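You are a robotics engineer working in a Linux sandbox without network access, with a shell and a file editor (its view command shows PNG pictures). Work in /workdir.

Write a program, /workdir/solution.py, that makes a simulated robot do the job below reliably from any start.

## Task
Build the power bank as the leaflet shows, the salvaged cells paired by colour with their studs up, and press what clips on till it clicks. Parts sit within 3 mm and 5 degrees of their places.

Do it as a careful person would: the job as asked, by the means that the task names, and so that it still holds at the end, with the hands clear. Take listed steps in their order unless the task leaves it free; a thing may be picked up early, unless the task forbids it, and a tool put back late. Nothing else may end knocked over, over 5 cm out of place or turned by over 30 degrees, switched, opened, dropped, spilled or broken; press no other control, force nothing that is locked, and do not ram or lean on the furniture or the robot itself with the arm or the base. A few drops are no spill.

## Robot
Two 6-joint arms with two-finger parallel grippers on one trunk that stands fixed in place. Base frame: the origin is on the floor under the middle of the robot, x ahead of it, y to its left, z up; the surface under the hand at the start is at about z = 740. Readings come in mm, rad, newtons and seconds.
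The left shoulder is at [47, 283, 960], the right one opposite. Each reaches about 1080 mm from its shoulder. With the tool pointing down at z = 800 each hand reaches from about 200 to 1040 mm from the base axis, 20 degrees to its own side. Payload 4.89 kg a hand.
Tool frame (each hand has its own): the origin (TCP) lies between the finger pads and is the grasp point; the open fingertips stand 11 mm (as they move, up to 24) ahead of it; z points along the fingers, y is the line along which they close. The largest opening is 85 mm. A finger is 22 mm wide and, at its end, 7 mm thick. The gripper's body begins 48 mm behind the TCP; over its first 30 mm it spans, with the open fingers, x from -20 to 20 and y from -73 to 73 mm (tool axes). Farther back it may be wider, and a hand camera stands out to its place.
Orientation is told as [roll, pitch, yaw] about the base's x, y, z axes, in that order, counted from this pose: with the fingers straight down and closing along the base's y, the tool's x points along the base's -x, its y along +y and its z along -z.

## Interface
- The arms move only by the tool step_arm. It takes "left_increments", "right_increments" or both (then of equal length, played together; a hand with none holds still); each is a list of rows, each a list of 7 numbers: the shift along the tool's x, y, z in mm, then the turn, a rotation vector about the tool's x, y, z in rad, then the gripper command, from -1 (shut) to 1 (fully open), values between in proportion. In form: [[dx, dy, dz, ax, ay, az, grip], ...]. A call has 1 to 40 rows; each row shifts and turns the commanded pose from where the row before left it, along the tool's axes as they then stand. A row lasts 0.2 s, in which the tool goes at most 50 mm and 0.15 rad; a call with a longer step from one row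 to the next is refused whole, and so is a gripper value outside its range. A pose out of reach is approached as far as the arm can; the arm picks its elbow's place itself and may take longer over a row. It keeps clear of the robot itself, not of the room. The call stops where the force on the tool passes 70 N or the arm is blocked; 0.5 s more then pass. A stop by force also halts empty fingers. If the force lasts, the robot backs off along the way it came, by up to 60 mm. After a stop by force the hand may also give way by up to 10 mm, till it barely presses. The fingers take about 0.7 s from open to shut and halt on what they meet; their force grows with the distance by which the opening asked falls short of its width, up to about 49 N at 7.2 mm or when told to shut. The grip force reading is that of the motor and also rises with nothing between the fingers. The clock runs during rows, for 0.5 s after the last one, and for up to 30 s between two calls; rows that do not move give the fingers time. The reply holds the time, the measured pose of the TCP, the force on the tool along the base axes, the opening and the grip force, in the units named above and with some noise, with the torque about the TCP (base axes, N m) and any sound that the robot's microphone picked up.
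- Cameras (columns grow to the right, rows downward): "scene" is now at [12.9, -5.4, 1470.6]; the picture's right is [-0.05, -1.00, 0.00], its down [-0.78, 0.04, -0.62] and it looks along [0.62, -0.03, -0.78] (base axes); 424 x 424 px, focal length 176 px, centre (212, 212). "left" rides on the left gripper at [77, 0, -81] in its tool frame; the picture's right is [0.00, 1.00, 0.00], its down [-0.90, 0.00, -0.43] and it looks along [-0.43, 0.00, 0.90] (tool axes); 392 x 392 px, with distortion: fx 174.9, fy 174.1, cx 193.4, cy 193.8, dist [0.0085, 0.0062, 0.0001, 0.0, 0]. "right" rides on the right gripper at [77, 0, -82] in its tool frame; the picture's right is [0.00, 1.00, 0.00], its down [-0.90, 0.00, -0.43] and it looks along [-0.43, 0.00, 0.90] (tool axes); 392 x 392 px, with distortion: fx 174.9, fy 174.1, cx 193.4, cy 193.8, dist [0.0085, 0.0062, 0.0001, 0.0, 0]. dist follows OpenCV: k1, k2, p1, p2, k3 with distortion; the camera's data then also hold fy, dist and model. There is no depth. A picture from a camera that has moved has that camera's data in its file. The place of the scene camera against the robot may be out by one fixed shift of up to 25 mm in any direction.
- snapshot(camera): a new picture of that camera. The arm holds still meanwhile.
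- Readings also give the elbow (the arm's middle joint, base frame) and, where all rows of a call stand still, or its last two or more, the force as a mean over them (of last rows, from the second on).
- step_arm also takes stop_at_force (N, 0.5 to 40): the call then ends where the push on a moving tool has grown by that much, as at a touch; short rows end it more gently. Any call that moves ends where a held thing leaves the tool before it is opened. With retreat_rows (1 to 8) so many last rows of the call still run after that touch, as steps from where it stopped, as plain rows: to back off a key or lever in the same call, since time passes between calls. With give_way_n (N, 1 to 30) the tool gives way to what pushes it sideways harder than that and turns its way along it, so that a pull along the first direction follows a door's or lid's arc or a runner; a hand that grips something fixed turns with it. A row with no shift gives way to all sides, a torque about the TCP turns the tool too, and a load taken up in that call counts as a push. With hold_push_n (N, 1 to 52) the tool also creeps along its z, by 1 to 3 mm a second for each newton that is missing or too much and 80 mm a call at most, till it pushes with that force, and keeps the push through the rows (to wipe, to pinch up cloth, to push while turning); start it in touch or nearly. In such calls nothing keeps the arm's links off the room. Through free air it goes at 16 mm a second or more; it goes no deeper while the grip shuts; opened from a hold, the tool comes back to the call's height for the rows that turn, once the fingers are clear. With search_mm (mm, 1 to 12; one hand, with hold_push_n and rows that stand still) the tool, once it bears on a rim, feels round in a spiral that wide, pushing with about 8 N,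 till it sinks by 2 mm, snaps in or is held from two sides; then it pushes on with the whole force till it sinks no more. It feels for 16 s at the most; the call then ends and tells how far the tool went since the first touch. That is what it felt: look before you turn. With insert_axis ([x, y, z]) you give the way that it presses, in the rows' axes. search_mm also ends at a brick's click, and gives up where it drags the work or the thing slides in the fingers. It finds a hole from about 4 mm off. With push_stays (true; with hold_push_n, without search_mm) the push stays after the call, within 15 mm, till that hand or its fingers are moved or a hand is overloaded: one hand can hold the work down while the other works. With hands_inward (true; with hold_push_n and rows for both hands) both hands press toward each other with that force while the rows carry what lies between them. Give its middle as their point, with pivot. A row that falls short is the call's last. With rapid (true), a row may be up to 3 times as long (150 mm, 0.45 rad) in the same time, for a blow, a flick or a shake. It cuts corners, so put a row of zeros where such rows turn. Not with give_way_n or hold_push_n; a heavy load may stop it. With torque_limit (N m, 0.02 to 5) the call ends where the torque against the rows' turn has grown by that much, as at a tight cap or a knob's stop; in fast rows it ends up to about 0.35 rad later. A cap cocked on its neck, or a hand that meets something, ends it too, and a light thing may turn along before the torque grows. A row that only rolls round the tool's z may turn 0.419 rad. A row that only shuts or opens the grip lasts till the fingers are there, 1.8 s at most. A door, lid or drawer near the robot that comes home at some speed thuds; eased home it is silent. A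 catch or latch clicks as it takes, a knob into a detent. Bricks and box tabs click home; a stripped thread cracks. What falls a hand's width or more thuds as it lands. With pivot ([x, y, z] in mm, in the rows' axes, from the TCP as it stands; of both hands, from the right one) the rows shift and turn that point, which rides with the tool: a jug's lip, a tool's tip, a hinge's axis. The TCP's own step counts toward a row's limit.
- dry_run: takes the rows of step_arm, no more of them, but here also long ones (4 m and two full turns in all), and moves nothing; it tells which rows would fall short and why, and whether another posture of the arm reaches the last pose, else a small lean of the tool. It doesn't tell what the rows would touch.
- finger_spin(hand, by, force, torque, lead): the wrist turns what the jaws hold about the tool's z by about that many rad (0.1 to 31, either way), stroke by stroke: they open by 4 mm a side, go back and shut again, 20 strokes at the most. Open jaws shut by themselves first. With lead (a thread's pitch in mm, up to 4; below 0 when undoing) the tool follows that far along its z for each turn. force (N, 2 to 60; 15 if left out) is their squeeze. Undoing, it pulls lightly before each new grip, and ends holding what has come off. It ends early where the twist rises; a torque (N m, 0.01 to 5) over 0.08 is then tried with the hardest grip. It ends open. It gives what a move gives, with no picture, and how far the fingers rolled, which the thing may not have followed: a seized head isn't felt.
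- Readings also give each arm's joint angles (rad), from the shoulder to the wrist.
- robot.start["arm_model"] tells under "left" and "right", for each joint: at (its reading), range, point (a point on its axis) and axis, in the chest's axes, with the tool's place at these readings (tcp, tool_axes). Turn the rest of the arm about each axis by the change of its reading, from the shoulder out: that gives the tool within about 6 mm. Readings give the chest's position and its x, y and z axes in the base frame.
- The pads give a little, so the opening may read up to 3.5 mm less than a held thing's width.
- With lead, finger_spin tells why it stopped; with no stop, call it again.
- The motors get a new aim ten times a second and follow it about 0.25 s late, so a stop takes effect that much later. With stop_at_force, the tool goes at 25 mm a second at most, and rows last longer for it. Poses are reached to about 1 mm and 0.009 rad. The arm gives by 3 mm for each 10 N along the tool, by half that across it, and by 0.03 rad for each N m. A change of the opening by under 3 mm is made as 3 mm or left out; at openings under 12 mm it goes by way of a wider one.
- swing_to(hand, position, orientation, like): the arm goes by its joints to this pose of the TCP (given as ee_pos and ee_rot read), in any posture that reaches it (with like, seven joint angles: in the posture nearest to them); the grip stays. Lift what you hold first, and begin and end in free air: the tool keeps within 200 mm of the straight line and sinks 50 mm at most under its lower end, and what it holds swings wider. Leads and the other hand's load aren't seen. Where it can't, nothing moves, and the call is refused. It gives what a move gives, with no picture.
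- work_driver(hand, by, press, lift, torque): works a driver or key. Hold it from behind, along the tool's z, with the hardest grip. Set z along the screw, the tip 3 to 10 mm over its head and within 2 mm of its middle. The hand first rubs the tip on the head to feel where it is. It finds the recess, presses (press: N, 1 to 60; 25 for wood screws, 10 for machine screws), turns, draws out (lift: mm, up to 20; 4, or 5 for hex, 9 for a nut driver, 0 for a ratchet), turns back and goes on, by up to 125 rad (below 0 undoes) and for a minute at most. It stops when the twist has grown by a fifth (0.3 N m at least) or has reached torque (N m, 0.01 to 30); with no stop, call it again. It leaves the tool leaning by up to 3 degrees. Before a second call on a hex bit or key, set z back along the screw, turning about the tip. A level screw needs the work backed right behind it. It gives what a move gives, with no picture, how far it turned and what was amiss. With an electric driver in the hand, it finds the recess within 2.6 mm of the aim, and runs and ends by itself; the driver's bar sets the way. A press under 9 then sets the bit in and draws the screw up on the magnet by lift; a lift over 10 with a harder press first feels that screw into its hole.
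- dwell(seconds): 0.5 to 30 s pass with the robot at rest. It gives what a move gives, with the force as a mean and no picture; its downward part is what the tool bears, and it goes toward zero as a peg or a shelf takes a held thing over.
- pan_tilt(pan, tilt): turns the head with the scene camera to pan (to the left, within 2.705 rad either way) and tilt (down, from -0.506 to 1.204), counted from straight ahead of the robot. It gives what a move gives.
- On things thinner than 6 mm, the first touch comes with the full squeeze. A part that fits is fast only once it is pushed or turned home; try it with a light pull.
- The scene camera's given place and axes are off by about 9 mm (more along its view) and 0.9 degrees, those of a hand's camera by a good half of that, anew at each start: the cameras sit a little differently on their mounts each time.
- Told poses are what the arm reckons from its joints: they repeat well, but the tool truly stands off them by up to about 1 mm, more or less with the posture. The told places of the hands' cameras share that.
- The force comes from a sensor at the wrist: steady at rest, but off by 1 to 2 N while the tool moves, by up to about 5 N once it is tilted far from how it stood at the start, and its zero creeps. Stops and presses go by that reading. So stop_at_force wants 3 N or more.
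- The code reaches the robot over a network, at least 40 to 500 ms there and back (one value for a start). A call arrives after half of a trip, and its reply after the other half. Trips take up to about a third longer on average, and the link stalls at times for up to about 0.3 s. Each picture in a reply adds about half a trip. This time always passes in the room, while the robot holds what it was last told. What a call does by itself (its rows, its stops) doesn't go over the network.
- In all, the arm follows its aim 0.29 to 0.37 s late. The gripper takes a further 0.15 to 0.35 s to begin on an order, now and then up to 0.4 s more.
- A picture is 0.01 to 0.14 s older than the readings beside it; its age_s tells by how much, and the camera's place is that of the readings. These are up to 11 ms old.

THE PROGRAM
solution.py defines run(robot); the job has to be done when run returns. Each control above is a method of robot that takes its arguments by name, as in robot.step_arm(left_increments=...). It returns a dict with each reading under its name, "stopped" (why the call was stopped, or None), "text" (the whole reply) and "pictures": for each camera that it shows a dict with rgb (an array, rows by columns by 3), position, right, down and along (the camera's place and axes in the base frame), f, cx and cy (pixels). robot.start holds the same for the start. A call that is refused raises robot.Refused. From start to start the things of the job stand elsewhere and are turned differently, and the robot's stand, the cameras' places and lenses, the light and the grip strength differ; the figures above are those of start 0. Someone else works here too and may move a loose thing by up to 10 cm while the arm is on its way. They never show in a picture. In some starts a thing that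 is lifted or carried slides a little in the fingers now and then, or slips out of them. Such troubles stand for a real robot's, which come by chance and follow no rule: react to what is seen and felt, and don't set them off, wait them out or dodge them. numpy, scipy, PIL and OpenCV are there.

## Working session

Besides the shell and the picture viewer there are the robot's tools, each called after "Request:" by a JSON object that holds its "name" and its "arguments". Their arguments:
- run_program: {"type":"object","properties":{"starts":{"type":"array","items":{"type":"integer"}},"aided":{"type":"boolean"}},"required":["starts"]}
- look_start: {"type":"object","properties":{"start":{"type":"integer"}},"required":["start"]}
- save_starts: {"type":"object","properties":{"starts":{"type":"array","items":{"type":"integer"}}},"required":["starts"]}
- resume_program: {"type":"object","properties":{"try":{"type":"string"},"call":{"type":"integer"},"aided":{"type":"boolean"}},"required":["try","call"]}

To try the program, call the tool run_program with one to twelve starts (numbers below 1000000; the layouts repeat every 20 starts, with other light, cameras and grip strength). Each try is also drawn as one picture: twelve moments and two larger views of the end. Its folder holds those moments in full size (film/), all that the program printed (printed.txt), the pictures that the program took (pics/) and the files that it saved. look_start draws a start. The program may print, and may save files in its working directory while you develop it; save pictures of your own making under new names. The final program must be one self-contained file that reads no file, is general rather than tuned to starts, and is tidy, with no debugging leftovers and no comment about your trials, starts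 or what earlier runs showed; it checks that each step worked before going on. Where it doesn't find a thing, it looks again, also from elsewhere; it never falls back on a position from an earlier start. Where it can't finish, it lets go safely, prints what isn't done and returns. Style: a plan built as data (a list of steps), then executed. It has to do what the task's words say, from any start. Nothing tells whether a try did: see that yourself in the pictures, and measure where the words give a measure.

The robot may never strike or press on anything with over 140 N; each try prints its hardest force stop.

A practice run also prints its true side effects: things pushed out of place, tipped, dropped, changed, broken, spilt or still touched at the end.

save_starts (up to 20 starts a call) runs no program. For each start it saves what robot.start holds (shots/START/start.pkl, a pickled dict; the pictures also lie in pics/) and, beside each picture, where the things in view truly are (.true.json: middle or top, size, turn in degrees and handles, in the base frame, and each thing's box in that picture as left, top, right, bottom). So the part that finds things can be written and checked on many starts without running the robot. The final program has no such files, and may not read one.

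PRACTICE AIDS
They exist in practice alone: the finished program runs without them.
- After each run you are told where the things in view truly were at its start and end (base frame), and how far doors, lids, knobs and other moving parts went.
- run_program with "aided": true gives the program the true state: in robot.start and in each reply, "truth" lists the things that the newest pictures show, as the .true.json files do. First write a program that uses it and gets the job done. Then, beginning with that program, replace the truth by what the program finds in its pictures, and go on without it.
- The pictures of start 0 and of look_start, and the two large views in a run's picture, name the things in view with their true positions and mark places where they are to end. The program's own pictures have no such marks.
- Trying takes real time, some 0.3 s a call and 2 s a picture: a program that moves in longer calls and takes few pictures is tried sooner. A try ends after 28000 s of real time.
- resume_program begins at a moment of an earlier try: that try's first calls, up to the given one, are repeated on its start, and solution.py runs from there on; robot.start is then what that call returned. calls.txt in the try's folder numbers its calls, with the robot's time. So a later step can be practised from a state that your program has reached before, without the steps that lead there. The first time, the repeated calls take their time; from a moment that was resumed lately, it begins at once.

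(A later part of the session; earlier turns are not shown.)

View /tmp/inner.png

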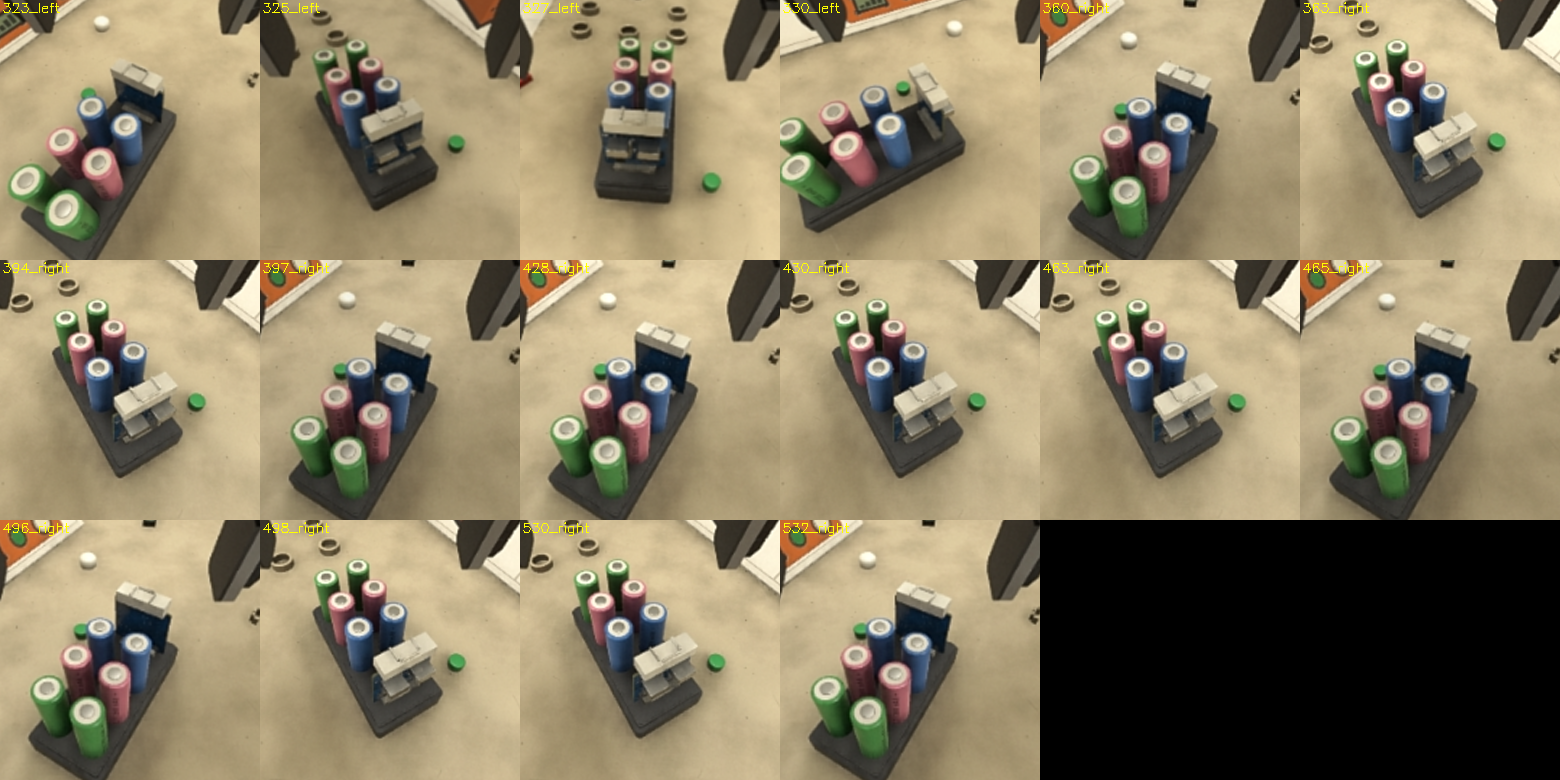

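```bash
cd /workdir; wc -l src/*; cat mk; cat src/2_*.py
```

```text
  201 src/1_geometry.py
  184 src/2_parts.py
  456 src/3_vision.py
  136 src/4_arm.py
  317 src/5_bench.py
  459 src/6_build.py
 1753 total
#!/bin/bash
# ./mk = final program, ./mk dev = with logging shim
cd /workdir; cat src/*.py > solution.py; [ "$1" = dev ] && cat dev/shim.py >> solution.py; python3 -m py_compile solution.py && wc -l solution.py


# ------------------------------------------------------------------------------------------- parts
# A part's origin is the middle of its underside and its axes are those of the base once it is fitted:
# x toward the ports, y toward the handle, z up.

TABLE_Z, MAT_Z = 740., 746.

# Ranges of brightness, of red against green and of blue against green: logarithms, the work board being 0.
PAINTS = {
    'mat': ((-.45, .2), (-.02, .04), (-.05, .03)),
    'table': ((-.3, .08), (-.095, -.05), (.12, .195)),
    'white': ((.15, .9), (-.08, -.02), (.07, .14)),
    'grey': ((-.6, .9), (-.1, -.03), (.08, .2)),
    'black': ((-3, -.55), (-.12, .02), (-.02, .19)),
    'pit': ((-3, .9), (-.12, .02), (.02, .19)),
    'screen': ((-.7, .2), (-.19, -.1), (-.03, .06)),
    'red': ((-1.4, .2), (.42, 1.1), (-.1, .12)),
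    'pink': ((-.9, .15), (.18, .47), (.15, .33)),
    'orange': ((-1.5, .2), (.33, .62), (-.85, -.24)),
    'green': ((-1.3, 0), (-.9, -.25), (-.5, -.15)),
    'blue': ((-1.1, 0), (-.48, -.17), (.3, .62)),
    'circuit': ((-1.2, .3), (-.45, -.08), (.17, .55)),
}
ALIKE = {'blue': 'circuit', 'circuit': 'blue', 'red': 'pink', 'pink': 'red'}
SHADES = {'pit': -1.4, 'black': -1., 'circuit': -.3, 'grey': .2, 'white': .4}   # lightness; any other paint is 0


def mark(corners, paint):
    return Solid(corners, paint, mark=True)


def corner_guides(length, width, at, z):
    """The four dark angles that mark a socket on the cover."""
    return [mark(box(at[0] + a * (length / 2 + np.array(x)), at[1] + b * (width / 2 + np.array(y)), z), 'black')
            for a, b in product((1, -1), (1, -1)) for x, y in (((-3.5, 2), (.3, 2)), ((.3, 2), (-3.5, 2)))]


def round_guide(radius, at, z):
    return [mark(drum(radius + 2.7, z, at), 'black'), mark(drum(radius + .5, (z[0], z[1] + .05), at), 'orange')]


def cell_model(paint):
    return Model(Solid(drum(9, (0, 64.4)), paint), mark(drum(7.6, (64, 64.5)), 'white'),
                 mark(drum(3.6, (64, 65)), 'grey'))


WELLS = {paint: [(x, 13.5), (x, -13.5)] for paint, x in (('green', -44), ('pink', -17), ('blue', 10))}
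SOCKETS = {'display': (-34, -13), 'button': (6, -13), 'lens': (40, -13), 'handle': (0, 17)}

BASE = Model(Solid(slab(126, 58, (0, 16.5), 3)), Solid(slab(121, 52, (16, 22), 2)),
             *[mark(drum(9.6, (21, 22.05), at), 'pit') for pair in WELLS.values() for at in pair],
             mark(slab(11.4, 31, (21, 22.05), at=(44, 0)), 'pit'), spacing=2)
BOARD = Model(Solid(slab(10, 30, (0, 13)), 'white'), Solid(slab(2, 44, (12, 56)), 'circuit'),
              Solid(slab(12, 36, (55, 64)), 'white'),
              *[Solid(box((0, 13), (y - 6.5, y + 6.5), (38, 44)), 'circuit') for y in (10, -10)],
              *[mark(box((11, 13.05), (y - 6.55, y + 6.55), (37.95, 44.05)), 'grey') for y in (10, -10)],
              mark(box((0, 1.1), (-16, -2), (25, 38)), 'grey'))
PLATE = Model(Solid(slab(77, 50, (0, 8.3), 1), 'white'), Solid(box((27.7, 38.3), (-7, 7), (8, 11)), 'red'),
              *[mark(slab(67, 8, (8, 8.35), at=(1.2, y)), 'grey') for y in (13.4, -13.4)])
FUSE = Model(Solid(slab(35, 12, (0, 8)), 'red'), mark(slab(14, 5, (7, 8.05)), 'white'), spacing=1)
COVER = Model(Solid(slab(125.5, 57.8, (0, 70.4), 3), 'orange'),
              *corner_guides(34, 18, SOCKETS['display'], (70, 72.4)),
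              *corner_guides(96, 12, SOCKETS['handle'], (70, 72.4)),
              *round_guide(7, SOCKETS['button'], (70, 72.4)), *round_guide(10, SOCKETS['lens'], (70, 72.4)),
              *[mark(box((62, 62.8), (y - 7, y + 7), (34, 41)), 'black') for y in (9.5, -9.5)], spacing=2)
DISPLAY = Model(Solid(slab(34, 18, (0, 9))), mark(slab(29, 13, (8, 9.05)), 'screen'),
                *[mark(box((x - 2, x + 2), (-5, top), (8, 9.1)), 'black')
                  for x, top in ((-9.6, -2), (-3.2, .5), (3.2, 2.8), (9.6, 5))], spacing=1)
BUTTON = Model(Solid(lathe((7, 0), (7, 9), (6.2, 10)), 'green'), spacing=1)
LENS = Model(Solid(lathe((10, 0), (10, 9.2), (7.2, 12.6), (3, 14)), 'white'), spacing=1)
HANDLE = Model(Solid(box((-48, 48), (-6, 6), (14, 22))),
               *[Solid(slab(12, 12, (0, 21), at=(x, 0))) for x in (42, -42)])


# What stands fixed about the base's first place, in the axes of the robot.
MAT = Model(Solid(box((-150, 370), (-340, 340), (-6, 0)), 'mat'), spacing=20)
NESTS = [Model(Solid(drum(13, (0, 9), at), 'mat'), spacing=3)
         for at in ((30, 160), (30, 215), (-30, 160), (-30, 270), (-90, 160), (-90, 215))]
NESTS += [Model(Solid(slab(7, 20, (0, 7), at=(x, -150)), 'mat'), spacing=3) for x in (-106, -74)]
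LEAFLET = Model(Solid(np.array([(x, y, z) for x, z in ((173, 0), (365, 265), (420, 0)) for y in (-212, 212)]),
                      'paper'), spacing=10)
OTHER_WORK = Model(Solid(box((-110, 400), (-800, -385), (-6, 130)), 'other'), spacing=20)
TABLE = Model(Solid(box((100, 1200), (-900, 900), (TABLE_Z - 30, TABLE_Z)), 'table'), spacing=500)


def tip(width):
    """How far the fingertips stand ahead of the TCP at this opening."""
    return np.sqrt(57 ** 2 - (width / 2 - 6) ** 2) - 32.9


@dataclass(eq=False)
class Grasp:
    """The tool's pose in the axes of a part, and the width that the fingers meet."""
    pose: np.ndarray
    width: float
    cost: float = 0.
    interim: bool = False       # good for taking the part over and laying it down, not for fitting it

    @property
    def from_above(self):
        return self.pose[2, 2] < -.99


def grasps(width, tips, approach, closing, spins=1, beside=(0,), interim=False):
    """The holds with the fingertips this far beside a point: either way round, and at each like turn about z."""
    T = pose(tips, np.c_[np.cross(closing, approach), closing, approach]) @ shift(z=-tip(width))
    found = {}
    for k, roll, aside, side in product(range(spins), (0, 180), beside, (1, -1)):
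        spun = turn(Z, 360 * k / spins) @ T @ turn(Z, roll) @ shift(side * aside)
        found.setdefault(tuple(spun.round(3).flat), Grasp(spun, width, aside / 3, interim))
    return list(found.values())


@dataclass(eq=False)
class Kind:
    """What is known about a sort of part."""
    name: str
    model: Model
    rests: list                 # the part's axes that may point up while it lies about
    spins: int                  # how many turns about its z leave it the same
    grasps: list
    signs: tuple = ()           # the paints that give it away from afar, if not its main one
    plain: bool = False         # small, round and unmarked: only its outline tells how it lies
    ends_alike: bool = False    # it looks the same upside down, but then does not click


ROUND = 12
BASE_KIND = Kind('base', BASE, [Z], 1, [])
KINDS = {kind.name: kind for kind in [
    Kind('cover', COVER, [Y, -Y, Z, -Z, X, -X], 1,
         grasps(58, (0, 0, 46), -Z, Y) + grasps(71, (0, -7, 35.2), -Y, Z, 2, [50])
         + grasps(58, (0, 0, 24), Z, Y) + grasps(58, (38, 0, 25), -X, Y, 2)),
    Kind('plate', PLATE, [Z, -Z], 1,
         grasps(50, (0, 0, 1.3), -Z, Y, 1, [0, 12]) + grasps(50, (0, 0, 8.5), Z, Y, 1, [27])),
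    Kind('board', BOARD, [X, -X, Z], 1,
         grasps(12, (0, 0, 50), -Z, X) + grasps(44, (-4, 0, 26), -X, Y, 2, [0, 7]), signs=('blue',)),
    *[Kind(paint + ' cell', cell_model(paint), [Z, X, -Z], ROUND,
           grasps(18, (0, 0, 54), -Z, Y, ROUND) + grasps(18, (-6, 0, 20), -X, Y, ROUND, [0, 8])
           + grasps(18, (0, 0, 14), Z, Y, ROUND)) for paint in WELLS],
    Kind('handle', HANDLE, [Y, Z, -Z], 2,
         grasps(12, (0, 0, 11), -Z, Y) + grasps(22, (0, -3.5, 11), -Y, Z, 2, [42])
         + grasps(12, (0, 0, 14), Z, Y, 1, [42])),
    Kind('display', DISPLAY, [Z, -Z, Y, -Y], 1,
         grasps(18, (0, 0, 2), -Z, Y) + grasps(18, (0, 0, 2), -Z, Y, 1, [11], interim=True)
         + grasps(18, (0, 0, 7.3), Z, Y, 1, [15]) + grasps(9, (0, -3, 4.5), -Y, Z, 2, [15]), signs=('black', 'screen')),
    Kind('fuse', FUSE, [Z, -Z, Y], 2,
         grasps(12, (0, 0, 2.7), -Z, Y) + grasps(12, (0, 0, 2), -Z, Y, 1, [11], interim=True)
         + grasps(12, (0, 0, 6.3), Z, Y, 1, [15]) + grasps(8, (0, -3, 4), -Y, Z, 2, [15])),
    Kind('button', BUTTON, [Z, X], ROUND,
         grasps(14, (0, 0, 3.5), -Z, Y, ROUND) + grasps(14, (0, 0, 5.5), -Z, Y, ROUND, interim=True)
         + grasps(14, (0, 0, 4.5), Z, Y, ROUND) + grasps(14, (-5, 0, 17.4), -X, Y, ROUND, interim=True)
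         + grasps(14, (-5, 0, -7.4), -X, Y, ROUND), plain=True, ends_alike=True),
    Kind('lens', LENS, [Z, X, -Z], ROUND,
         grasps(20, (0, 0, 3), -Z, Y, ROUND) + grasps(20, (0, 0, 5.6), -Z, Y, ROUND, interim=True)
         + grasps(20, (0, 0, 3.6), Z, Y, ROUND) + grasps(20, (-6, 0, -7.4), -X, Y, ROUND), plain=True),
]}


# -------------------------------------------------------------------------------------------- plan

@dataclass(eq=False)
class Step:
    """One part to be fitted."""
    name: str
    home: tuple         # its place in the axes of the base
    entry: float        # how far above that it may first meet the work
    clicks: bool = True
    slides: float = 0.  # how far it goes down its well after the fingers have let go

    @property
    def kind(self):
        return KINDS[self.name]


COVER_TOP = 86.4
PLAN = [
    *[Step(paint + ' cell', (*well, 3), 19, clicks=False, slides=12) for paint in WELLS for well in WELLS[paint]],
    Step('board', (44, 0, 10), 12),
    Step('plate', (-17, 0, 63), 6, clicks=False),
    Step('fuse', (29.3, 0, 74), 3),
    Step('cover', (0, 0, 16), 66),
    *[Step(name, (*SOCKETS[name], COVER_TOP), 3) for name in ('display', 'button', 'lens', 'handle')],
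]
```

```bash
cd /workdir; cat src/3_*.py
```

```text
# ------------------------------------------------------------------------------------------ vision

def tones_of(colours, white):
    """Colours in the terms of PAINTS."""
    logs = np.log(np.maximum(colours / white, 0) + .08) - np.log(1.08)
    return np.stack([logs.mean(-1), logs[..., 0] - logs[..., 1], logs[..., 2] - logs[..., 1]], -1)


class View:
    """One picture of a hand camera."""

    def __init__(self, picture, camera):
        self.camera = camera
        self.image = cv2.GaussianBlur(picture['rgb'].astype(np.float32), (0, 0), .5)
        u, _, v = np.linalg.svd(np.c_[picture['right'], picture['down'], picture['along']])
        self.told = pose(picture['position'], u @ v)
        self.focus = np.array([picture['f'], picture.get('fy', picture['f'])])
        self.middle = np.array([picture['cx'], picture['cy']])
        self.dist = picture.get('dist', np.zeros(5))
        self.hands = []

    @property
    def pose(self):
        return self.told @ self.camera.mount

    @property
    def eye(self):
        return self.pose[:3, 3]

    def pixel(self, points):
        """Where points, given in the camera's axes, lie in the picture."""
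        depth = np.maximum(points[..., 2], 1e-3)
        x, y = points[..., 0] / depth, points[..., 1] / depth
        k1, k2, p1, p2, k3 = self.dist
        r = np.minimum(x * x + y * y, 4)
        bent = [x * k + 2 * p1 * x * y + p2 * (r + 2 * x * x), y * k + p1 * (r + 2 * y * y) + 2 * p2 * x * y]
        return np.stack(bent, -1) * self.focus + self.middle

    def project(self, points):
        return self.pixel(apply(inv(self.pose), points))

    def shows(self, pixels):
        return ((pixels > 3) & (pixels < np.array(self.image.shape[1::-1]) - 4)).all(-1)

    def sample(self, pixels):
        return cv2.remap(self.image, pixels.astype(np.float32), None, cv2.INTER_CUBIC,
                         borderMode=cv2.BORDER_REPLICATE)

    def tones(self, pixels):
        return tones_of(self.sample(pixels), self.camera.white)

    def colours(self, points, others):
        """The colours of those points that are in plain view."""
        pixels = self.project(points)
        return self.sample(pixels[None])[0][self.shows(pixels) & ~self.hidden(unit(points - self.eye), np.inf, others)]

    def hidden(self, rays, reach, others, paints=()):
        """The rays on which a hand or another body comes within reach, or shows one of these paints."""
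        eye, hidden = self.eye, np.zeros(len(rays), bool)
        paints = [*paints, *(ALIKE[paint] for paint in paints if paint in ALIKE)]
        for body in self.hands + others:
            middle = body.centre - eye
            if (middle @ middle - (rays @ middle) ** 2).min(initial=np.inf) < body.model.radius ** 2:
                depth, index = body.cast(eye, rays)
                hidden |= (depth < reach) | np.isin(body.model.paints, paints)[index]
        return hidden

    def edges_of(self, body, others):
        """The model's edge points that should show, with tangents, lengths and the paints on either side."""
        model, eye = body.model, apply(inv(body.pose), self.eye)
        facing = (model.faces * (eye - model.points)[:, None]).sum(2) > 0
        sharp = model.faces.prod(1).sum(1) < .5
        keep = np.flatnonzero((facing.sum(1) == 1) | (facing.all(1) & sharp))
        points, tangents = model.points[keep], model.tangents[keep]
        rays, reach = unit(points - eye), np.linalg.norm(points - eye, axis=1)
        aside = unit(np.cross(rays, tangents))
        sides = np.stack([model.paints[model.cast(eye, unit(points + k * aside - eye))[1]] for k in (.3, -.3)], 1)
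        seen = (sides[:, 0] != sides[:, 1]) & (model.cast(eye, rays)[0] > reach - .3)
        for k in (1.5, -1.5):
            seen &= ~self.hidden(unit(points + k * aside - eye) @ body.pose[:3, :3].T, reach - 1, others)
        return points[seen], tangents[seen], model.lengths[keep][seen], sides[seen]

    def edges_near(self, pixels, along, reach):
        """For each pixel the normal, the way along it to the nearest colour edge, and that edge's strength."""
        normals = np.c_[-along[:, 1], along[:, 0]]
        steps = np.arange(-reach - 1, reach + 1.01, .25)
        line = pixels[:, None] + steps[:, None] * normals[:, None]
        profile = sum(self.sample(line + k * along[:, None]) for k in (-.7, 0, .7)) / 3
        slope = np.linalg.norm(profile[:, 4:] - profile[:, :-4], axis=2)
        before, here, after, steps = slope[:, :-2], slope[:, 1:-1], slope[:, 2:], steps[3:-3]
        merit = here * ((here >= before) & (here > after)) * np.exp(-(steps / reach) ** 2)
        best = np.arange(len(pixels)), merit.argmax(1)
        bend = np.minimum(before[best] - 2 * here[best] + after[best], -1e-6)
        way = steps[best[1]] + .25 * np.clip(.5 * (before[best] - after[best]) / bend, -1, 1)
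        return normals, way, np.where((merit[best] > 0) & self.shows(pixels), here[best], 0)


def nudge(x):
    """The pose made of three shifts (mm) and three turns (degrees)."""
    return pose(x[:3], rot(x[3:6] * DEG))


def fit_edges(body, views, others, spread, axes=np.eye(3), reaches=(3, 2, 1.5, 1.5), camera=None):
    """The body moved till its edges lie on those of the pictures.

    `spread` tells how far it may shift along and turn about `axes`. With a camera, the place of that
    camera on its hand is fitted as well.
    """
    frame = pose(body.centre, axes)
    spread = np.r_[spread, [6, 6, 6, .7, .7, .7] if camera else []]
    x = np.r_[np.zeros(6), camera.mount[:3, 3], rotvec(camera.mount) / DEG] if camera else np.zeros(6)

    def placed(x):
        return frame @ nudge(x) @ inv(frame) @ body.pose

    def in_camera(x, view):
        return inv(view.told @ nudge(x[6:]) if camera else view.pose) @ placed(x)

    for round_, reach in enumerate(reaches):
        if round_ % 3 == 0:
            edges = [(view, *view.edges_of(Body(body.model, placed(x)), others)) for view in views]
        stiffness, pull = np.diag(spread ** -2.), -x / spread ** 2
        for view, points, tangents, lengths, sides in edges:
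            if len(points) < 4:
                continue
            pixels = view.pixel(apply(in_camera(x, view), points))
            along = unit(view.pixel(apply(in_camera(x, view), points + .3 * tangents)) - pixels)
            normals, way, strength = view.edges_near(pixels, along, reach)
            slopes = np.array([((view.pixel(apply(in_camera(x + dx, view), points)) - pixels) * normals).sum(1)
                               for dx in np.eye(len(x)) * .01]) / .01
            faint = np.isin(sides, ('pit', 'grey')).any(1) & (sides != '').all(1)
            weights = lengths * np.where(faint, .25, 1) * np.clip((strength - 3) / 12, 0, 1)
            weights /= 1 + (way / (.3 * reach)) ** 2
            stiffness += (slopes * weights) @ slopes.T
            pull += slopes @ (weights * way)
        x += np.linalg.solve(stiffness, pull)
        if camera:
            camera.mount = nudge(x[6:])
    return Body(body.model, placed(x))


def misfit(tones, paint):
    """How far colours lie outside the range of a paint."""
    low, high = np.array(PAINTS[paint]).T
    return ((np.maximum(np.maximum(low - tones, tones - high), 0) / [.1, .03, .03]) ** 2).sum(-1)


def votes(tones, tint, paint, off_mat):
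    """From -1 to 1: do the colours show this paint, rather than the ground or something else?"""
    mat, tones = misfit(tones, 'mat'), tones - tint
    ground = np.minimum(mat, np.where(off_mat, misfit(tones, 'table'), 6))
    own = misfit(tones, paint)
    if paint == 'white':
        own = np.minimum(own, misfit(tones, 'grey') + 2)
    return np.tanh((np.minimum(ground, 6) - own - .3) / 2)


class Patch:
    """What one view shows about a point, on an even grid of rays."""

    def __init__(self, view, model, centre, search, cell, ground, others):
        self.eye, self.cell, self.centre = view.eye, cell, centre
        self.ahead = unit(centre - self.eye)
        across = unit(np.cross(self.ahead, view.pose[:3, 1]))
        self.axes = np.array([across, np.cross(self.ahead, across)])
        count = int((1.15 * model.radius + 1.5 * search) / cell) + 4
        self.size, steps = 2 * count + 1, np.arange(-count, count + 1) * cell
        points = centre + grid(steps, steps) @ self.axes
        self.rays, pixels = unit(points - self.eye), view.project(points)
        tones = view.tones(pixels.reshape(self.size, self.size, 2)).reshape(-1, 3)
        self.seen = view.shows(pixels) & ~view.hidden(self.rays, np.linalg.norm(centre - self.eye), others,
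                                                      model.paints[:-1])
        rim = self.seen & (np.linalg.norm(points - centre, axis=1) > model.radius + 3) & (abs(tones[:, 0]) < .5)
        if rim.sum() > 20:
            tones[:, 0] -= np.median(tones[rim, 0])
        off_mat = ground.beyond(self.eye + self.rays * ((MAT_Z - self.eye[2]) / self.rays[:, 2:])) > -4
        known = {paint: votes(tones, view.camera.tint, paint, off_mat) * self.seen for paint in set(model.paints[:-1])}
        self.votes = np.array([np.maximum(known[s.paint], known[model.paint if s.mark and s.paint == 'black'
                                                                else s.paint]) for s in model.solids])
        self.light = tones[:, 0] - tones[:, 1:].sum(1) / 3 + np.maximum(tones[:, 1:].max(1), 0)
        self.spill = np.maximum(known[model.paint], 0)

    def score(self, body, shifts):
        """For each shift of the body, in mm2: the area that speaks for it, that is in view, and that it has."""
        index = body.cast(self.eye, self.rays)[1]
        inside = (index >= 0).astype(np.uint8).reshape(self.size, self.size)
        near, far = (cv2.dilate(inside, np.ones((k, k), np.uint8)) for k in (3, 7))
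        cells, ring = np.flatnonzero(inside), np.flatnonzero(far - near)
        start = body.centre - self.eye
        drift = ((start + shifts) / ((start + shifts) @ self.ahead)[:, None] - start / (start @ self.ahead))
        steps = np.round(drift @ self.axes.T * np.linalg.norm(self.centre - self.eye) / self.cell).astype(int)
        steps = steps[:, :1] * self.size + steps[:, 1:]
        at, around = (cells + steps) % len(index), (ring + steps) % len(index)
        merit = self.votes[index[cells], at].sum(1) - self.spill[around].sum(1)
        return np.array([merit, self.seen[at].sum(1), np.full(len(at), len(cells))]) * self.cell ** 2

    def pattern(self, body):
        """How well the light and dark markings of the body show where they should (mm2)."""
        index = body.cast(self.eye, self.rays)[1].reshape(self.size, self.size)
        inside = cv2.erode(((index >= 0) & self.seen.reshape(index.shape)) * 1., np.ones((3, 3)))

        def blurred(values, width):
            return cv2.GaussianBlur(values * inside, (0, 0), width) / (cv2.GaussianBlur(inside, (0, 0), width) + 1e-6)

        shades = np.array([SHADES.get(paint, 0.) for paint in body.model.paints])[index]
        due, shown = (blurred(v, .7) - blurred(v, 4) for v in (shades, self.light.reshape(index.shape)))
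        return (inside * due * (shown - .3 * due)).sum() * self.cell ** 2


class Ground:
    """The table with the work board on it."""

    def __init__(self, origin=None):
        self.origin = origin

    def beyond(self, points):
        """How far points lie outside the work board's outline; below zero within it."""
        if self.origin is None:
            return np.zeros(np.shape(points)[:-1])
        local = (points - self.origin)[..., :2]
        return np.maximum(MAT.low[:2] - local, local - MAT.high[:2]).max(-1)

    def height(self, points):
        return np.where(self.beyond(points) <= 0, MAT_Z, TABLE_Z)

    def lay(self, model, rotation, spot):
        """The model lying level with its middle over the spot."""
        body = Body(model, pose(spot, rotation[:3, :3]) @ shift(*-model.centre))
        return Body(model, shift(z=self.height(spot) - body.bottom) @ body.pose)

    def rests(self, body):
        """The ways in which a level body can lie where it is: flat, or leaning on the work board's edge."""
        centre, model = body.centre, body.model
        outside = self.beyond(apply(body.pose, model.corners))
        ways = [shift(z=level - body.bottom) @ body.pose
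                for level, may in ((MAT_Z, self.beyond(centre) < 3), (TABLE_Z, outside.min() > -2)) if may]
        if outside.min() < 0 < outside.max():
            outward = unit([self.beyond(centre + d) - self.beyond(centre - d) for d in (X, Y, Z)])
            for lean in range(45):
                T = pose(centre) @ turn(np.cross(Z, outward), lean) @ pose(-centre) @ body.pose
                skin = apply(T, model.skin)
                lift = TABLE_Z - skin[:, 2].min()
                if (skin[:, 2] + lift > self.height(skin) - .4).all():
                    ways.append(shift(z=lift) @ T)
                    break
        return [Body(model, T) for T in ways] or [body]

    def freedom(self, body):
        """How far a resting body may be shifted and turned to suit the pictures."""
        return (10, 10, 1, 2, 2, 10) if lean(body) > .5 else (10, 10, .4, .02, .02, 10)


class Shelf(Ground):
    """The top of the work, for a part that has come to lie there."""

    def __init__(self, origin, level):
        super().__init__(origin)
        self.level = level

    def height(self, points):
        return np.full(np.shape(points)[:-1], self.level)

    def rests(self, body):
        return [body]

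    def freedom(self, body):
        return 10, 10, 2, 4, 4, 10


def standing_on(up):
    """The turn that brings this axis of a part to point up."""
    return turn(np.cross(up, Z), 90) if up[2] == 0 else turn(X, 90 - 90 * up[2])


def upright(body):
    """The body standing level on the work board, at the same spot and heading."""
    T = body.pose
    return Body(body.model, shift(*T[:2, 3], MAT_Z) @ turn(Z, np.arctan2(T[1, 0], T[0, 0]) / DEG))


@dataclass(eq=False)
class Match:
    """A pose of a part and how well the pictures bear it out."""
    body: Body
    merit: float            # the area that speaks for it (mm2 a view), markings counting many times
    share: float = 0.       # the share of its area that has the right colour
    outline: float = 0.     # the share of its outline that shows as an edge
    crisp: float = 0.       # the share of its outline that an edge follows very closely
    in_view: float = 0.     # the share of its area that nothing hides

    @property
    def quality(self):
        return (self.share + 2 * self.outline) / 3

    @property
    def sure(self):
        return self.share > .15 and self.quality > .5

    @property
    def absent(self):
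        """Whether the place is in view and does not show the part."""
        return self.in_view > .4 and self.outline < .5 and not self.sure


def outline_shown(body, views, others):
    """The shares of the body's outline along which the pictures have an edge: near by, and right on it."""
    shown, whole = np.zeros(2), 0
    for view in views:
        points, tangents, lengths, sides = view.edges_of(body, others)
        if len(points):
            pixels = view.project(apply(body.pose, points))
            along = unit(view.project(apply(body.pose, points + .3 * tangents)) - pixels)
            _, way, strength = view.edges_near(pixels, along, 3)
            lengths = lengths * (sides == '').any(1) * view.shows(pixels)
            shown += [abs(way) < 1, np.exp(-4 * way ** 2)] @ (lengths * np.clip(strength / 6 - .5, 0, 1))
            whole += lengths.sum()
    return shown / max(whole, 4 * body.model.radius)


def rate(body, views, ground, others):
    patches = [Patch(view, body.model, body.centre, 0, 1., ground, others) for view in views]
    merit, area, whole = sum(patch.score(body, np.zeros((1, 3))) for patch in patches)[:, 0]
    marks = sum(patch.pattern(body) for patch in patches)
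    return Match(body, (merit + 20 * marks) / len(views), merit / (max(area, .5 * whole / len(views)) + 30),
                 *outline_shown(body, views, others), area / max(whole, 1))


def guesses(kind, views, spot, search, ground, others):
    """Rough matches of a part near the spot, the best first."""
    cell = max(1.3, kind.model.radius / 13)
    steps = np.arange(-(search // cell), search // cell + 1) * cell
    shifts, found, patches = grid(steps, steps, [0]), [], {}
    for up in kind.rests:
        period = 360 / kind.spins if up[2] else 360
        for yaw in np.arange(0, period, 15 if period > 30 else period):
            body = ground.lay(kind.model, turn(Z, yaw) @ standing_on(up), spot)
            level = round(body.centre[2] / 10)
            if level not in patches:
                patches[level] = [Patch(v, kind.model, body.centre, search, cell, ground, others) for v in views]
            merit = sum(patch.score(body, shifts)[0] for patch in patches[level])
            found.append(Match(body.moved(pose(shifts[merit.argmax()])), merit.max()))
    return ranked(kind, found)


def worth(kind, match):
    """How much speaks for a match. A plain part stands upright unless the pictures clearly say otherwise."""
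    return (match.crisp or match.merit) * (1 + .35 * (match.body.pose[2, 2] > .7)) if kind.plain else match.merit


def ranked(kind, matches):
    return sorted(matches, key=partial(worth, kind), reverse=True)


def unrivalled(kind, best, rest):
    """Whether the match stands out from those that have the part turned over or, if it is plain, lying crosswise."""
    low, high, share = (45, 135, .8) if kind.plain else (135, 181, .96)
    return all(worth(kind, match) < share * worth(kind, best) for match in rest
               if low < apart(kind, match.body, best.body)[1] < high)


def apart(kind, a, b):
    """The distance and the angle between two poses of a part, its symmetry left aside."""
    relative = inv(a.pose) @ b.pose
    if kind.spins == ROUND:
        turned = angle(relative[:3, 2], Z)
    else:
        turned = min(np.linalg.norm(rotvec(relative @ turn(Z, 360 * k / kind.spins))) / DEG
                     for k in range(kind.spins))
    return np.linalg.norm(a.centre - b.centre), turned


def lean(body):
    """How many degrees the body is off lying flat on one of its sides."""
    return np.arccos(min(1, np.abs(body.pose[2, :3]).max())) / DEG


def flips(kind, body):
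    """The body turned over in each way that keeps its outline but makes a difference."""
    middle, found = pose(kind.model.centre), [body]
    for axis in (X, Y, Z):
        flipped = Body(body.model, body.pose @ middle @ turn(axis, 180) @ inv(middle))
        if all(apart(kind, flipped, other)[1] > 90 for other in found):
            found.append(flipped)
    return found[1:]


def seems_reversed(kind, match, views, ground, others, factor):
    """Whether the pictures bear the part out better, by this factor, when it is turned over."""
    return match.sure and not kind.plain and any(rate(body, views, ground, others).merit > factor * match.merit
                                                for body in flips(kind, match.body))


def propped_up(kind, level, views, ground, others):
    """The matches of a part that lies much like the level one, but with one side propped up on something."""
    found = []
    for body in [level.body] + flips(kind, level.body):
        sides = np.delete(body.pose[:3, :3].T, np.abs(body.pose[2, :3]).argmax(), 0)
        for axis, degrees in product(sides, (20, -20)):
            tilted = body.moved(pose(body.centre) @ turn(axis, degrees) @ pose(-body.centre))
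            tilted = tilted.moved(shift(z=.7 * (body.bottom - tilted.bottom)))
            tilted = fit_edges(tilted, views, others, (10, 10, 5, 15, 15, 10), reaches=(6, 5, 4, 3, 2, 1.5, 1.5))
            found.append(rate(tilted, views, ground, others))
    return [match for match in found if match.merit > 1.1 * level.merit and match.outline > level.outline + .1]


def recognise(kind, views, spot, ground, others, search=12):
    """The fitted matches of a part near the spot, the best first."""
    def fit(level):
        for body in ground.rests(level):
            body = fit_edges(body, views, others, ground.freedom(body))
            matches[rate(body, views, ground, others)] = level

    rough, tried, matches = guesses(kind, views, spot, search, ground, others), [], {}
    for guess in rough:
        axes = guess.body.pose[:3, :3]
        fresh = all(np.abs(np.diag(axes.T @ other)).min() < .7 for other in tried)
        if not tried or kind.plain or fresh and len(tried) < 4 and guess.merit > .8 * rough[0].merit:
            tried.append(axes)
            outline = fit_edges(Body(kind.model.bare, guess.body.pose), views, others, (10, 10, 3, .02, .02, 10),
                                reaches=(6, 5, 4, 3, 2))
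            fit(Body(kind.model, outline.pose))
    for flipped in flips(kind, matches[ranked(kind, matches)[0]]):
        fit(flipped)
    best = ranked(kind, matches)[0]
    doubtful = best.share > .15 and best.outline < .7 and not kind.plain
    return ranked(kind, [*matches, *(propped_up(kind, best, views, ground, others) if doubtful else [])])


def likely_spots(kind, views, area, ground, others, count=5):
    """The spots within the area (spans of x and y) where the views show most of the part's paint."""
    model, found, best = kind.model, [], []
    paints = list(kind.signs or [model.paint])
    xs, ys = (np.arange(low, high, 3.) for low, high in area)
    spots, size = grid(xs, ys, [0]), model.high - model.low
    off_mat = ground.beyond(spots) > -4
    for height in {round(np.abs(up) @ size / 20) * 10 + 2 for up in kind.rests}:
        spots[:, 2] = ground.height(spots) + height
        total, number = 0, 0
        for view in views:
            pixels, reach = view.project(spots), np.linalg.norm(spots - view.eye, axis=1)
            seen = view.shows(pixels)
            seen[seen] = ~view.hidden(unit(spots[seen] - view.eye), reach[seen] + 15, others, paints)
            tones = view.tones(pixels.reshape(len(xs), len(ys), 2)).reshape(-1, 3)
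            total += seen * np.max([votes(tones, view.camera.tint, paint, off_mat) for paint in paints], 0).clip(0)
            number += seen
        shown = (total / (number + .3)).reshape(len(xs), len(ys))
        shown = cv2.GaussianBlur(shown, (0, 0), model.radius / 6) - cv2.GaussianBlur(shown, (0, 0), model.radius / 2)
        peaks = np.flatnonzero((shown == cv2.dilate(shown, np.ones((7, 7)))) & (shown > .015))
        found += [(shown.flat[k], spots[k].copy()) for k in peaks]
    for _, spot in sorted(found, key=lambda f: -f[0]):
        if len(best) < count and all(np.linalg.norm((spot - other)[:2]) > 15 for other in best):
            best.append(spot)
    return best
```

```bash
cd /workdir; sed -n '/^    # ---- fitting/,/^    # ---- the whole job/p' src/6_build.py; sed -n 1,60p src/5_bench.py; sed -n '/def measure_tint/,/def missing/p' src/5_bench.py; cat dev/shim.py; sed -n 290,335p runs/031_start1908/calls.txt | tr '\n' ';'
```

```text
    # ---- fitting

    def seat_of(self, step):
        return Body(step.kind.model, self.base @ pose(step.home))

    def press(self, hand, presses=PRESSES):
        """Presses ever more firmly till it clicks."""
        T, clicks = hand.pose, self.heard['click']
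        for force, row in presses:
            if self.heard['click'] == clicks:
                hand.feel(shift(z=-32) @ T, force, row)
        if self.heard['click'] == clicks:
            hand.play([hand.pose] * 3)

    def line_up(self, step, hand, located=False):
        """Brings the held part over its place and measures both in one picture. Gives the tool's pose at home."""
        held = hand.held
        goals = self.placings(step, hand, held.body.pose, held.grasp.width)
        if not goals:
            raise Trouble(f'the {step.name} cannot be fitted as it is held')
        seat = inv(self.base) @ goals[0] @ held.body.pose
        self.travel(hand, shift(z=step.entry + HOVER) @ goals[0])
        views, body, axes = [self.snapshot(hand)], hand.bodies()[1], hand.pose[:3, :3]
        firm = fit_edges(body, views, [], (.3, .7, .7, 1, .4, .5), axes)
        slid = fit_edges(body, views, [], (.3, .7, 5, 1, .4, .5), axes, (8, 6, 4, 3, 2, 1.5))
        held.body = (slid if firm.centre[2] - slid.centre[2] > 2 else firm).moved(inv(hand.pose))
        others = self.things('work') + hand.bodies()[1:]
        work = fit_edges(self.work, views, others, (.7, .7, .1, .02, .02, .4))
        if not located and rate(work, views, self.ground, others).absent:
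            self.locate_work(hand)
            return self.line_up(step, hand, True)
        self.base = upright(work).pose
        return self.base @ seat @ inv(held.body.pose)

    def lower(self, step, hand, T):
        """Feels the way down to T, more firmly the farther the part has entered. Tells whether it got there."""
        def height():
            return hand.pose[2, 3] - T[2, 3]

        hand.settle(shift(z=step.entry + 3) @ T)
        hand.feel(shift(z=step.slides or -4) @ T, 5, step=3 if step.entry > 20 else 2)
        for force, entered in ((12, step.entry - 2), (24, min(8, step.entry - 4))):
            if step.slides + 3 < height() < entered:
                hand.feel(shift(z=step.slides or -4 - force / 3) @ T, force, step=2)
        return height() < step.slides + 3.5

    def insert(self, step, hand):
        """Puts the held part into its place, trying a little to each side if need be, presses it and lets go."""
        held, presses = hand.held, 0
        self.stuck.discard(step)
        for tries in ASIDE:
            T = self.line_up(step, hand)
            for x, y, degrees in tries:
                entered = self.lower(step, hand, T @ shift(x, y) @ turn(Z, degrees))
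                if entered and not step.slides and not self.clicked:
                    hand.grip(0)
                    self.press(hand, PRESSES if step.clicks else PRESSES[:2])
                    presses += 1
                down = hand.pose[2, 3] - T[2, 3] < step.slides + 3.5
                if self.clicked or down and (not step.clicks or presses > 3):
                    above = -apply(held.body.pose, held.kind.model.corners)[:, 2].min()
                    return self.let_go(hand, 6, max(30, above + tip(held.grasp.width) + 18))
                hand.move(raised(hand.pose, T[2, 3] + step.entry + 4), step=10)
        raise Trouble(f'the {step.name} does not go in')

    def push_home(self, step, hand):
        """Presses on the part's top with the shut fingers till it is down."""
        top, clicks = apply(self.base, step.home) + step.kind.model.high[2] * Z, self.heard['click']
        T = tool(top, np.arctan2(hand.pose[1, 1], hand.pose[0, 1]) / DEG - 90) @ shift(z=-tip(0))
        self.park(self.other(hand))
        self.travel(hand, shift(z=step.slides + 8) @ T, 0)
        hand.feel(shift(z=-6) @ T, 8, step=3)
        if self.heard['click'] == clicks if step.clicks else hand.pose[2, 3] - T[2, 3] > 2.2:
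            self.press(hand)
        down = -2.5 < hand.pose[2, 3] - T[2, 3] < 3
        hand.move(shift(z=30) @ T, step=15)
        if not down:
            self.stuck.add(step)
            raise Trouble(f'the {step.name} does not go down')

    def sits(self, step, hand):
        """Looks whether the part is in its place."""
        self.done.append(step)
        try:
            views = self.locate_work(hand)
        finally:
            self.done.pop()
        due, others = self.seat_of(step), self.things()
        seen = fit_edges(due, views, others, (3, 3, 3, 4, 4, 4), reaches=(4, 3, 2, 1.5))
        off, turned = apart(step.kind, seen, due)
        match = rate(seen, views, self.ground, others)
        return off < 2.9 and turned < 5 and match.quality > .45 \
            and not seems_reversed(step.kind, match, views, self.ground, others, 1.15)

    def finish(self, step, hand, push, must_click):
        """Checks a part that has been left in its place, pressing on it if need be, and counts it as done."""
        try:
            if push or not self.sits(step, hand):
                self.push_home(step, hand)
                if not self.sits(step, hand) and not self.clicked:
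                    raise Trouble(f'the {step.name} does not sit in its place')
        except Trouble:
            self.loose.append(Part(step.kind, self.seat_of(step), doubt=20))
            raise
        if must_click and not self.clicked:
            seat = self.seat_of(step)
            self.loose.append(Part(step.kind, flips(step.kind, seat)[0] if step.kind.ends_alike else seat))
            self.stuck.add(step)
            raise Trouble(f'the {step.name} did not click')
        self.done.append(step)
        self.heard['click'] = 0

    def secure(self, hand):
        """Presses the uppermost clipped parts again whenever a clip has been heard to come off."""
        for _ in range(12):
            if self.heard.pop('pop', 0):
                clipped = [step for step in self.done if step.clicks]
                self.unsure = [step for step in clipped if step.home[2] == clipped[-1].home[2]]
            if self.unsure:
                step = self.unsure.pop()
                self.done.remove(step)
                self.finish(step, hand, push=True, must_click=False)

    def fit(self, step):
        """Carries out one step of the plan."""
        hand = self.fetch(step)
        inserted = bool(hand.held)
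        if inserted:
            self.insert(step, hand)
        push = not inserted or step.slides > 0 or step.clicks and not self.clicked
        self.finish(step, hand, push, step.clicks)
        self.secure(hand)

    # ---- the whole job


# ------------------------------------------------------------------------------------------- bench

SURVEYS = [[((760, 230, 1000), 0), ((530, 230, 1000), 0)],
           [((700, 380, 990), 35), ((500, 380, 990), 35), ((680, 60, 990), -35), ((480, 60, 990), -35)]]
BASE_AREA = np.array([(450, 850), (-300, 300)])
PARTS_AREAS = np.array([[(-260, 190), (-370, 440)], [(-340, 280), (-450, 520)]])    # about the base
CORE = Model(Solid(slab(8, 8, (-4, 4))))    # what no two things can share
PARK = (430, 480, 1020)
DETOURS = [(480, 150, 990), (600, 300, 1020)]
CALIBRATION = [(190, -85, 0, 0, 5), (230, -40, 0, -28, -10), (240, 0, 10, 0, -32), (230, 40, 0, 28, -10),
               (190, 85, 0, 0, 5), (220, 0, -25, 0, 0)]


@dataclass(eq=False)
class Part:
    """A loose part. While it is held, its body is given in the tool's axes."""
    kind: Kind
    body: Body
    grasp: Grasp = None
    quality: float = 1.     # of the match by which it was found; 1 once it has been seen from close by
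    doubt: float = 12.      # how far off it may lie
    missed: bool = False    # whether the fingers have once come back from it empty

    def seen_at(self, body):
        """Takes over a measured pose, but not a change of ends that no picture can show."""
        swapped = self.kind.ends_alike and apart(self.kind, body, self.body)[1] > 135
        self.body = flips(self.kind, body)[0] if swapped else body


@lru_cache(None)
def assembly(steps):
    """The base with the parts of these steps on it, leaving out what the cover hides."""
    names = [step.name for step in steps]
    shown = steps[names.index('cover'):] if 'cover' in names else steps
    return Model(*BASE.solids, *[Solid(s.corners + step.home, s.paint, s.mark)
                                 for step in shown for s in step.kind.model.solids], spacing=2)


class Bench:
    """Where everything is, and the ways to look at it and to get past it."""

    def __init__(self, robot):
        self.heard = Counter()
        self.hands = [Hand(robot, side, self.heard) for side in ('left', 'right')]
        self.robot, self.ground, self.fixed = robot, Ground(), []
        self.base, self.seen_by = None, None
        self.loose, self.done, self.false_leads = [], [], []

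    def other(self, hand):
        return self.hands[hand is self.hands[0]]

    def nearest(self, point):
        """Both hands, the one on whose side the point lies first."""
        return self.hands if point[1] >= 0 else self.hands[::-1]

    @property
    def to_do(self):
        return [step for step in PLAN if step not in self.done]
    def measure_tint(self, views):
        """Measures how the table's hue differs from its paint in each camera; that holds for the other paints too."""
        strip = grid(np.arange(-65, -15, 8), np.arange(0, 340, 8), [0]) + MAT.low + self.ground.origin
        for hand in self.hands:
            colours = np.vstack([view.colours(strip, []) for view in views if view.camera is hand])
            if len(colours):
                hue = np.median(tones_of(colours, hand.white), axis=0) - np.mean(PAINTS['table'], axis=1)
                hand.tint = np.clip(hue, -.08, .08) * (0, 1, 1)

    def candidates(self, kind, views, area):
        """Rough matches of a kind of part within the area, the best first."""
        others, found = self.things(), []
        for spot in likely_spots(kind, views, area, self.ground, others):
            near = [v for v in views if len(v.colours(spot[None], self.fixed[len(NESTS):]))]
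            near = sorted(near, key=lambda v: np.linalg.norm(v.eye - spot) + 5 * abs(angle(v.eye - spot, Z) - 30))[:3]
            for guess in guesses(kind, near, spot, 5 + .7 * kind.model.radius, self.ground, others)[:1] if near else []:
                if guess.merit > -.1 * kind.model.radius ** 2:
                    body = fit_edges(guess.body, near, others, (5, 5, 3, 3, 3, 8), reaches=(3, 2, 1.5))
                    found.append(rate(body, near, self.ground, others))
        return sorted(found, key=lambda match: -match.quality)

    def find_base(self):
        """Finds the base and, with it as a gauge, how each camera sits on its hand. Gives the first pictures."""
        views = []
        for round_ in range(len(SURVEYS)):
            views += self.overview(round_)
            self.balance(views)
            for match in self.candidates(BASE_KIND, views, BASE_AREA)[:2]:
                if match.share > .3 and self.calibrate(upright(match.body)):
                    self.measure_tint(views)
                    return views
        raise Trouble('the base is not to be found')

    def calibrate(self, rough):
        for hand in self.hands[::-1]:
            self.park(self.other(hand))
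            stances = [[aim(rough.centre, distance, yaw - hand.sign * more, *rest) for more in range(0, 91, 15)]
                       for distance, yaw, *rest in CALIBRATION]
            views = [self.look(hand, T) for ways in stances for T in [T for T in ways if hand.reaches(T)][:1]]
            outline = fit_edges(Body(BASE.bare, rough.pose), views, [], (20, 20, .4, .01, .01, 10),
                                reaches=(14, 12, 10, 8, 6, 4, 3, 2), camera=hand)
            ways = [Body(BASE, outline.pose @ turn(Z, yaw)) for yaw in (0, 180)]
            match = max((rate(body, views, self.ground, []) for body in ways), key=lambda m: m.merit)
            if not match.sure:
                hand.mount = np.eye(4)
                return False
            rough = upright(fit_edges(upright(match.body), views, [], (20, 20, .02, .01, .01, 10), camera=hand))
            around = apply(rough.pose, grid(np.arange(-200, 200, 10), np.arange(-130, 130, 10), [0]))
            hand.white = np.median(np.vstack([view.colours(around, [rough]) for view in views]), axis=0)
        self.base, self.seen_by = rough.pose, hand
        self.ground = Ground(np.r_[rough.pose[:2, 3], MAT_Z])
        self.fixed = [Body(model, pose(self.ground.origin)) for model in (*NESTS, LEAFLET, OTHER_WORK)]
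        return True

    def missing(self, kind):


# ======== dev shim
import pickle, time as _time, traceback, functools
np.set_printoptions(suppress=True, precision=1, linewidth=200)
_LOG = open('log.txt', 'w'); _T = [0.]; _SH = []; _N = [0]; _TRUTH = {}; _B = [None]
def log(*a): print('%4.0f #%d' % (_T[0], _N[0]), *[np.round(x, 2) if isinstance(x, (float, np.floating)) else x for x in a], file=_LOG, flush=True)
def _e(T): return Rotation.from_matrix(T[:3, :3]).as_euler('xyz', True)
def _p(T): return '%s%s' % (T[:3, 3], _e(T))
class _Robot:
    def __init__(s, r): s.r = r; s.start = r.start; s.Refused = r.Refused
    def step_arm(s, **k):
        _N[0] += 1; r = s.r.step_arm(**k); _T[0] = r['time']; side = 'left' if 'left_increments' in k else 'right'
        extra = ' | '.join(l for l in r['text'].split('\n') if not l.startswith(('left', 'right', 'chest', 'head', 'time', 'stops so far')))
        extra = extra.replace("the force on the tool changed by as much as was asked; the commanded pose now lies on the row's line, as far along as the tool got", 'force')
        o = {a: b for a, b in k.items() if 'incre' not in a}
        if extra.strip() or o: log('   arm', side[0], list(o.values()), r[side + '_ee_pos'], 'F', r[side + '_force'], 'w', r[side + '_gripper_width'], extra)
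        return r
    def snapshot(s, **k):
        _N[0] += 1; r = s.r.snapshot(**k); s.truth = r.get('truth') or []; s.pic = r['pictures'][k['camera']]
        return r
def _wrap(cls, name, before=None, after=None):
    f = getattr(cls, name)
    def g(self, *a, **k):
        if before: before(self, *a, **k)
        try: r = f(self, *a, **k)
        except Trouble as t:
            if not hasattr(t, 'told'): t.told = 1; log('!! TROUBLE in', name, t)
            raise
        if after: after(self, r, *a, **k)
        return r
    setattr(cls, name, g)
def _truth(name):
    key = {'board': 'power board', 'fuse': 'fuse', 'base': 'bank base'}.get(name, name.replace(' cell', ' round cell'))
    return [(t['centre'], t['yaw'], t['tilt']) for t in getattr(_B[0].robot, 'truth', []) if key in t['name']]
def _snap(self, v, hand):
    _SH.append(dict(n=_N[0], side=hand.side, pic=self.robot.pic, truth=self.robot.truth, mount=hand.mount, white=hand.white, tint=hand.tint, hands=[(h.pose, h.width) for h in self.hands],
                    held=hand.held and (hand.held.kind.name, hand.held.body.pose), base=self.base, origin=self.ground.origin, done=len(self.done), loose=[(p.kind.name, p.body.pose) for p in self.loose]))
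    for h in self.hands:
        if h.held:
            b = h.bodies()[1]; t = [x for x in _truth(h.held.kind.name) if np.linalg.norm(x[0] - b.centre) < 25]
            if t: log('   held', h.held.kind.name, 'truth-exp in tool', (t[0][0] - b.centre) @ h.pose[:3, :3], 'tilt', t[0][2], 'yaw', t[0][1], _e(b.pose))
_wrap(Bench, 'snapshot', after=_snap)
_wrap(Bench, 'travel'); _wrap(Hand, 'move'); _wrap(Hand, 'play')
_wrap(Bench, 'calibrate', after=lambda s, r, b: log('calibrate', r, r and _p(s.base), _truth('base'), [_p(h.mount) for h in s.hands]))
_wrap(Bench, 'take_stock', after=lambda s, r, *a: log('stock', len(s.loose), ' '.join('%s(%d,%d|%d)' % (p.kind.name[:3], *p.body.centre[:2], 100 * p.quality) for p in s.loose)))
_wrap(Bench, 'examine', after=lambda s, r, p: log('examine', p.kind.name, len(r), p.body.centre, _e(p.body.pose), _truth(p.kind.name)))
_wrap(Bench, 'locate_work', after=lambda s, r, h, *a: log('work', h.side[0], _p(s.base), _truth('base')))
_wrap(Builder, 'fit', before=lambda s, st: log('==== STEP', st.name, len(s.done)))
_wrap(Builder, 'pick', before=lambda s, p, v, h, g, o: log('pick', h.side[0], _p(p.body.pose @ g.pose @ DOWN), o))
_wrap(Builder, 'close_on', after=lambda s, r, h, p, g: log('grip', h.side[0], h.width, 'off', _p(h.held.body.pose @ g.pose)) or s.snapshot(h))
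_wrap(Builder, 'insert', before=lambda s, st, h: log('insert', h.side[0]), after=lambda s, r, st, h: log('clicks', dict(s.heard)))
_wrap(Builder, 'lower', after=lambda s, r, st, h, T: log('lower', r, h.pose[:3, 3] - T[:3, 3]))
for _n in ('pass_on', 'set_down', 'shift_aside', 'push_home', 'sits', 'turn_over', 'fetch', 'free_hands', 'line_up', 'survey', 'find', 'finish'):
    if hasattr(Builder, _n): _wrap(Builder, _n, before=None if _n in ('fetch', 'find') else functools.partial(lambda n, *a, **k: log(n), _n))
_rate, _fit, _rec = rate, fit_edges, recognise
_depth = [0]
def _caller(): return traceback.extract_stack(limit=3)[0].name
_QUIET = ('fit', 'recognise', 'candidates', 'calibrate', '<genexpr>', '<listcomp>')
def rate(body, *a):
    m = _rate(body, *a); c = _caller()
    if c not in _QUIET: log('   rate', c, 'merit %.0f share %.2f outline %.2f view %.2f' % (m.merit, m.share, m.outline, m.in_view))
    return m
def fit_edges(body, views, *a, **k):
    b = _fit(body, views, *a, **k); c = _caller()
    if c not in _QUIET: log('   fit', c, len(views), 'moved', b.centre - body.centre, rotvec(b.pose @ inv(body.pose)) / DEG)
    return b
def recognise(kind, *a, **k):
    M = _rec(kind, *a, **k); log('   rec', kind.name, '%.2f/%.2f' % (M[0].share, M[0].outline), [(round(m.merit), round(apart(kind, m.body, M[0].body)[1])) for m in M[:3]])
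    return M
_init = Builder.__init__
def _new(s, r): _init(s, r); _B[0] = s
Builder.__init__ = _new
_run = run
def run(robot):
    try: _run(_Robot(robot))
    except Exception: log(traceback.format_exc()); print(traceback.format_exc()[-600:])
    finally: pickle.dump(_SH, open('shots.pkl', 'wb'))
290 609.9 s snapshot;291 612.4 s step_arm;292 612.8 s snapshot;293 616.2 s step_arm;294 619.1 s step_arm;295 619.5 s snapshot;296 621.9 s step_arm;297 622.3 s snapshot;298 625.7 s step_arm;299 626.1 s snapshot;300 628.5 s step_arm;301 628.9 s snapshot;302 634.5 s step_arm;303 637.8 s step_arm;304 638.1 s snapshot;305 640.8 s step_arm;306 641.2 s snapshot;307 644.0 s step_arm;308 647.3 s step_arm;309 647.6 s snapshot;310 650.3 s step_arm;311 650.7 s snapshot;312 657.1 s step_arm;313 657.4 s snapshot;314 662.3 s step_arm;315 662.6 s snapshot;316 673.5 s step_arm;317 677.7 s step_arm;318 678.1 s snapshot;319 681.7 s step_arm;320 682.1 s snapshot;321 684.9 s step_arm;322 688.2 s step_arm;323 688.6 s snapshot;324 691.2 s step_arm;325 691.6 s snapshot;326 703.1 s step_arm;327 706.6 s step_arm;328 707.0 s snapshot;329 710.4 s step_arm;330 710.8 s snapshot;331 714.2 s step_arm;332 714.6 s snapshot;333 717.0 s step_arm;334 717.4 s snapshot;335 720.9 s step_arm;
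```

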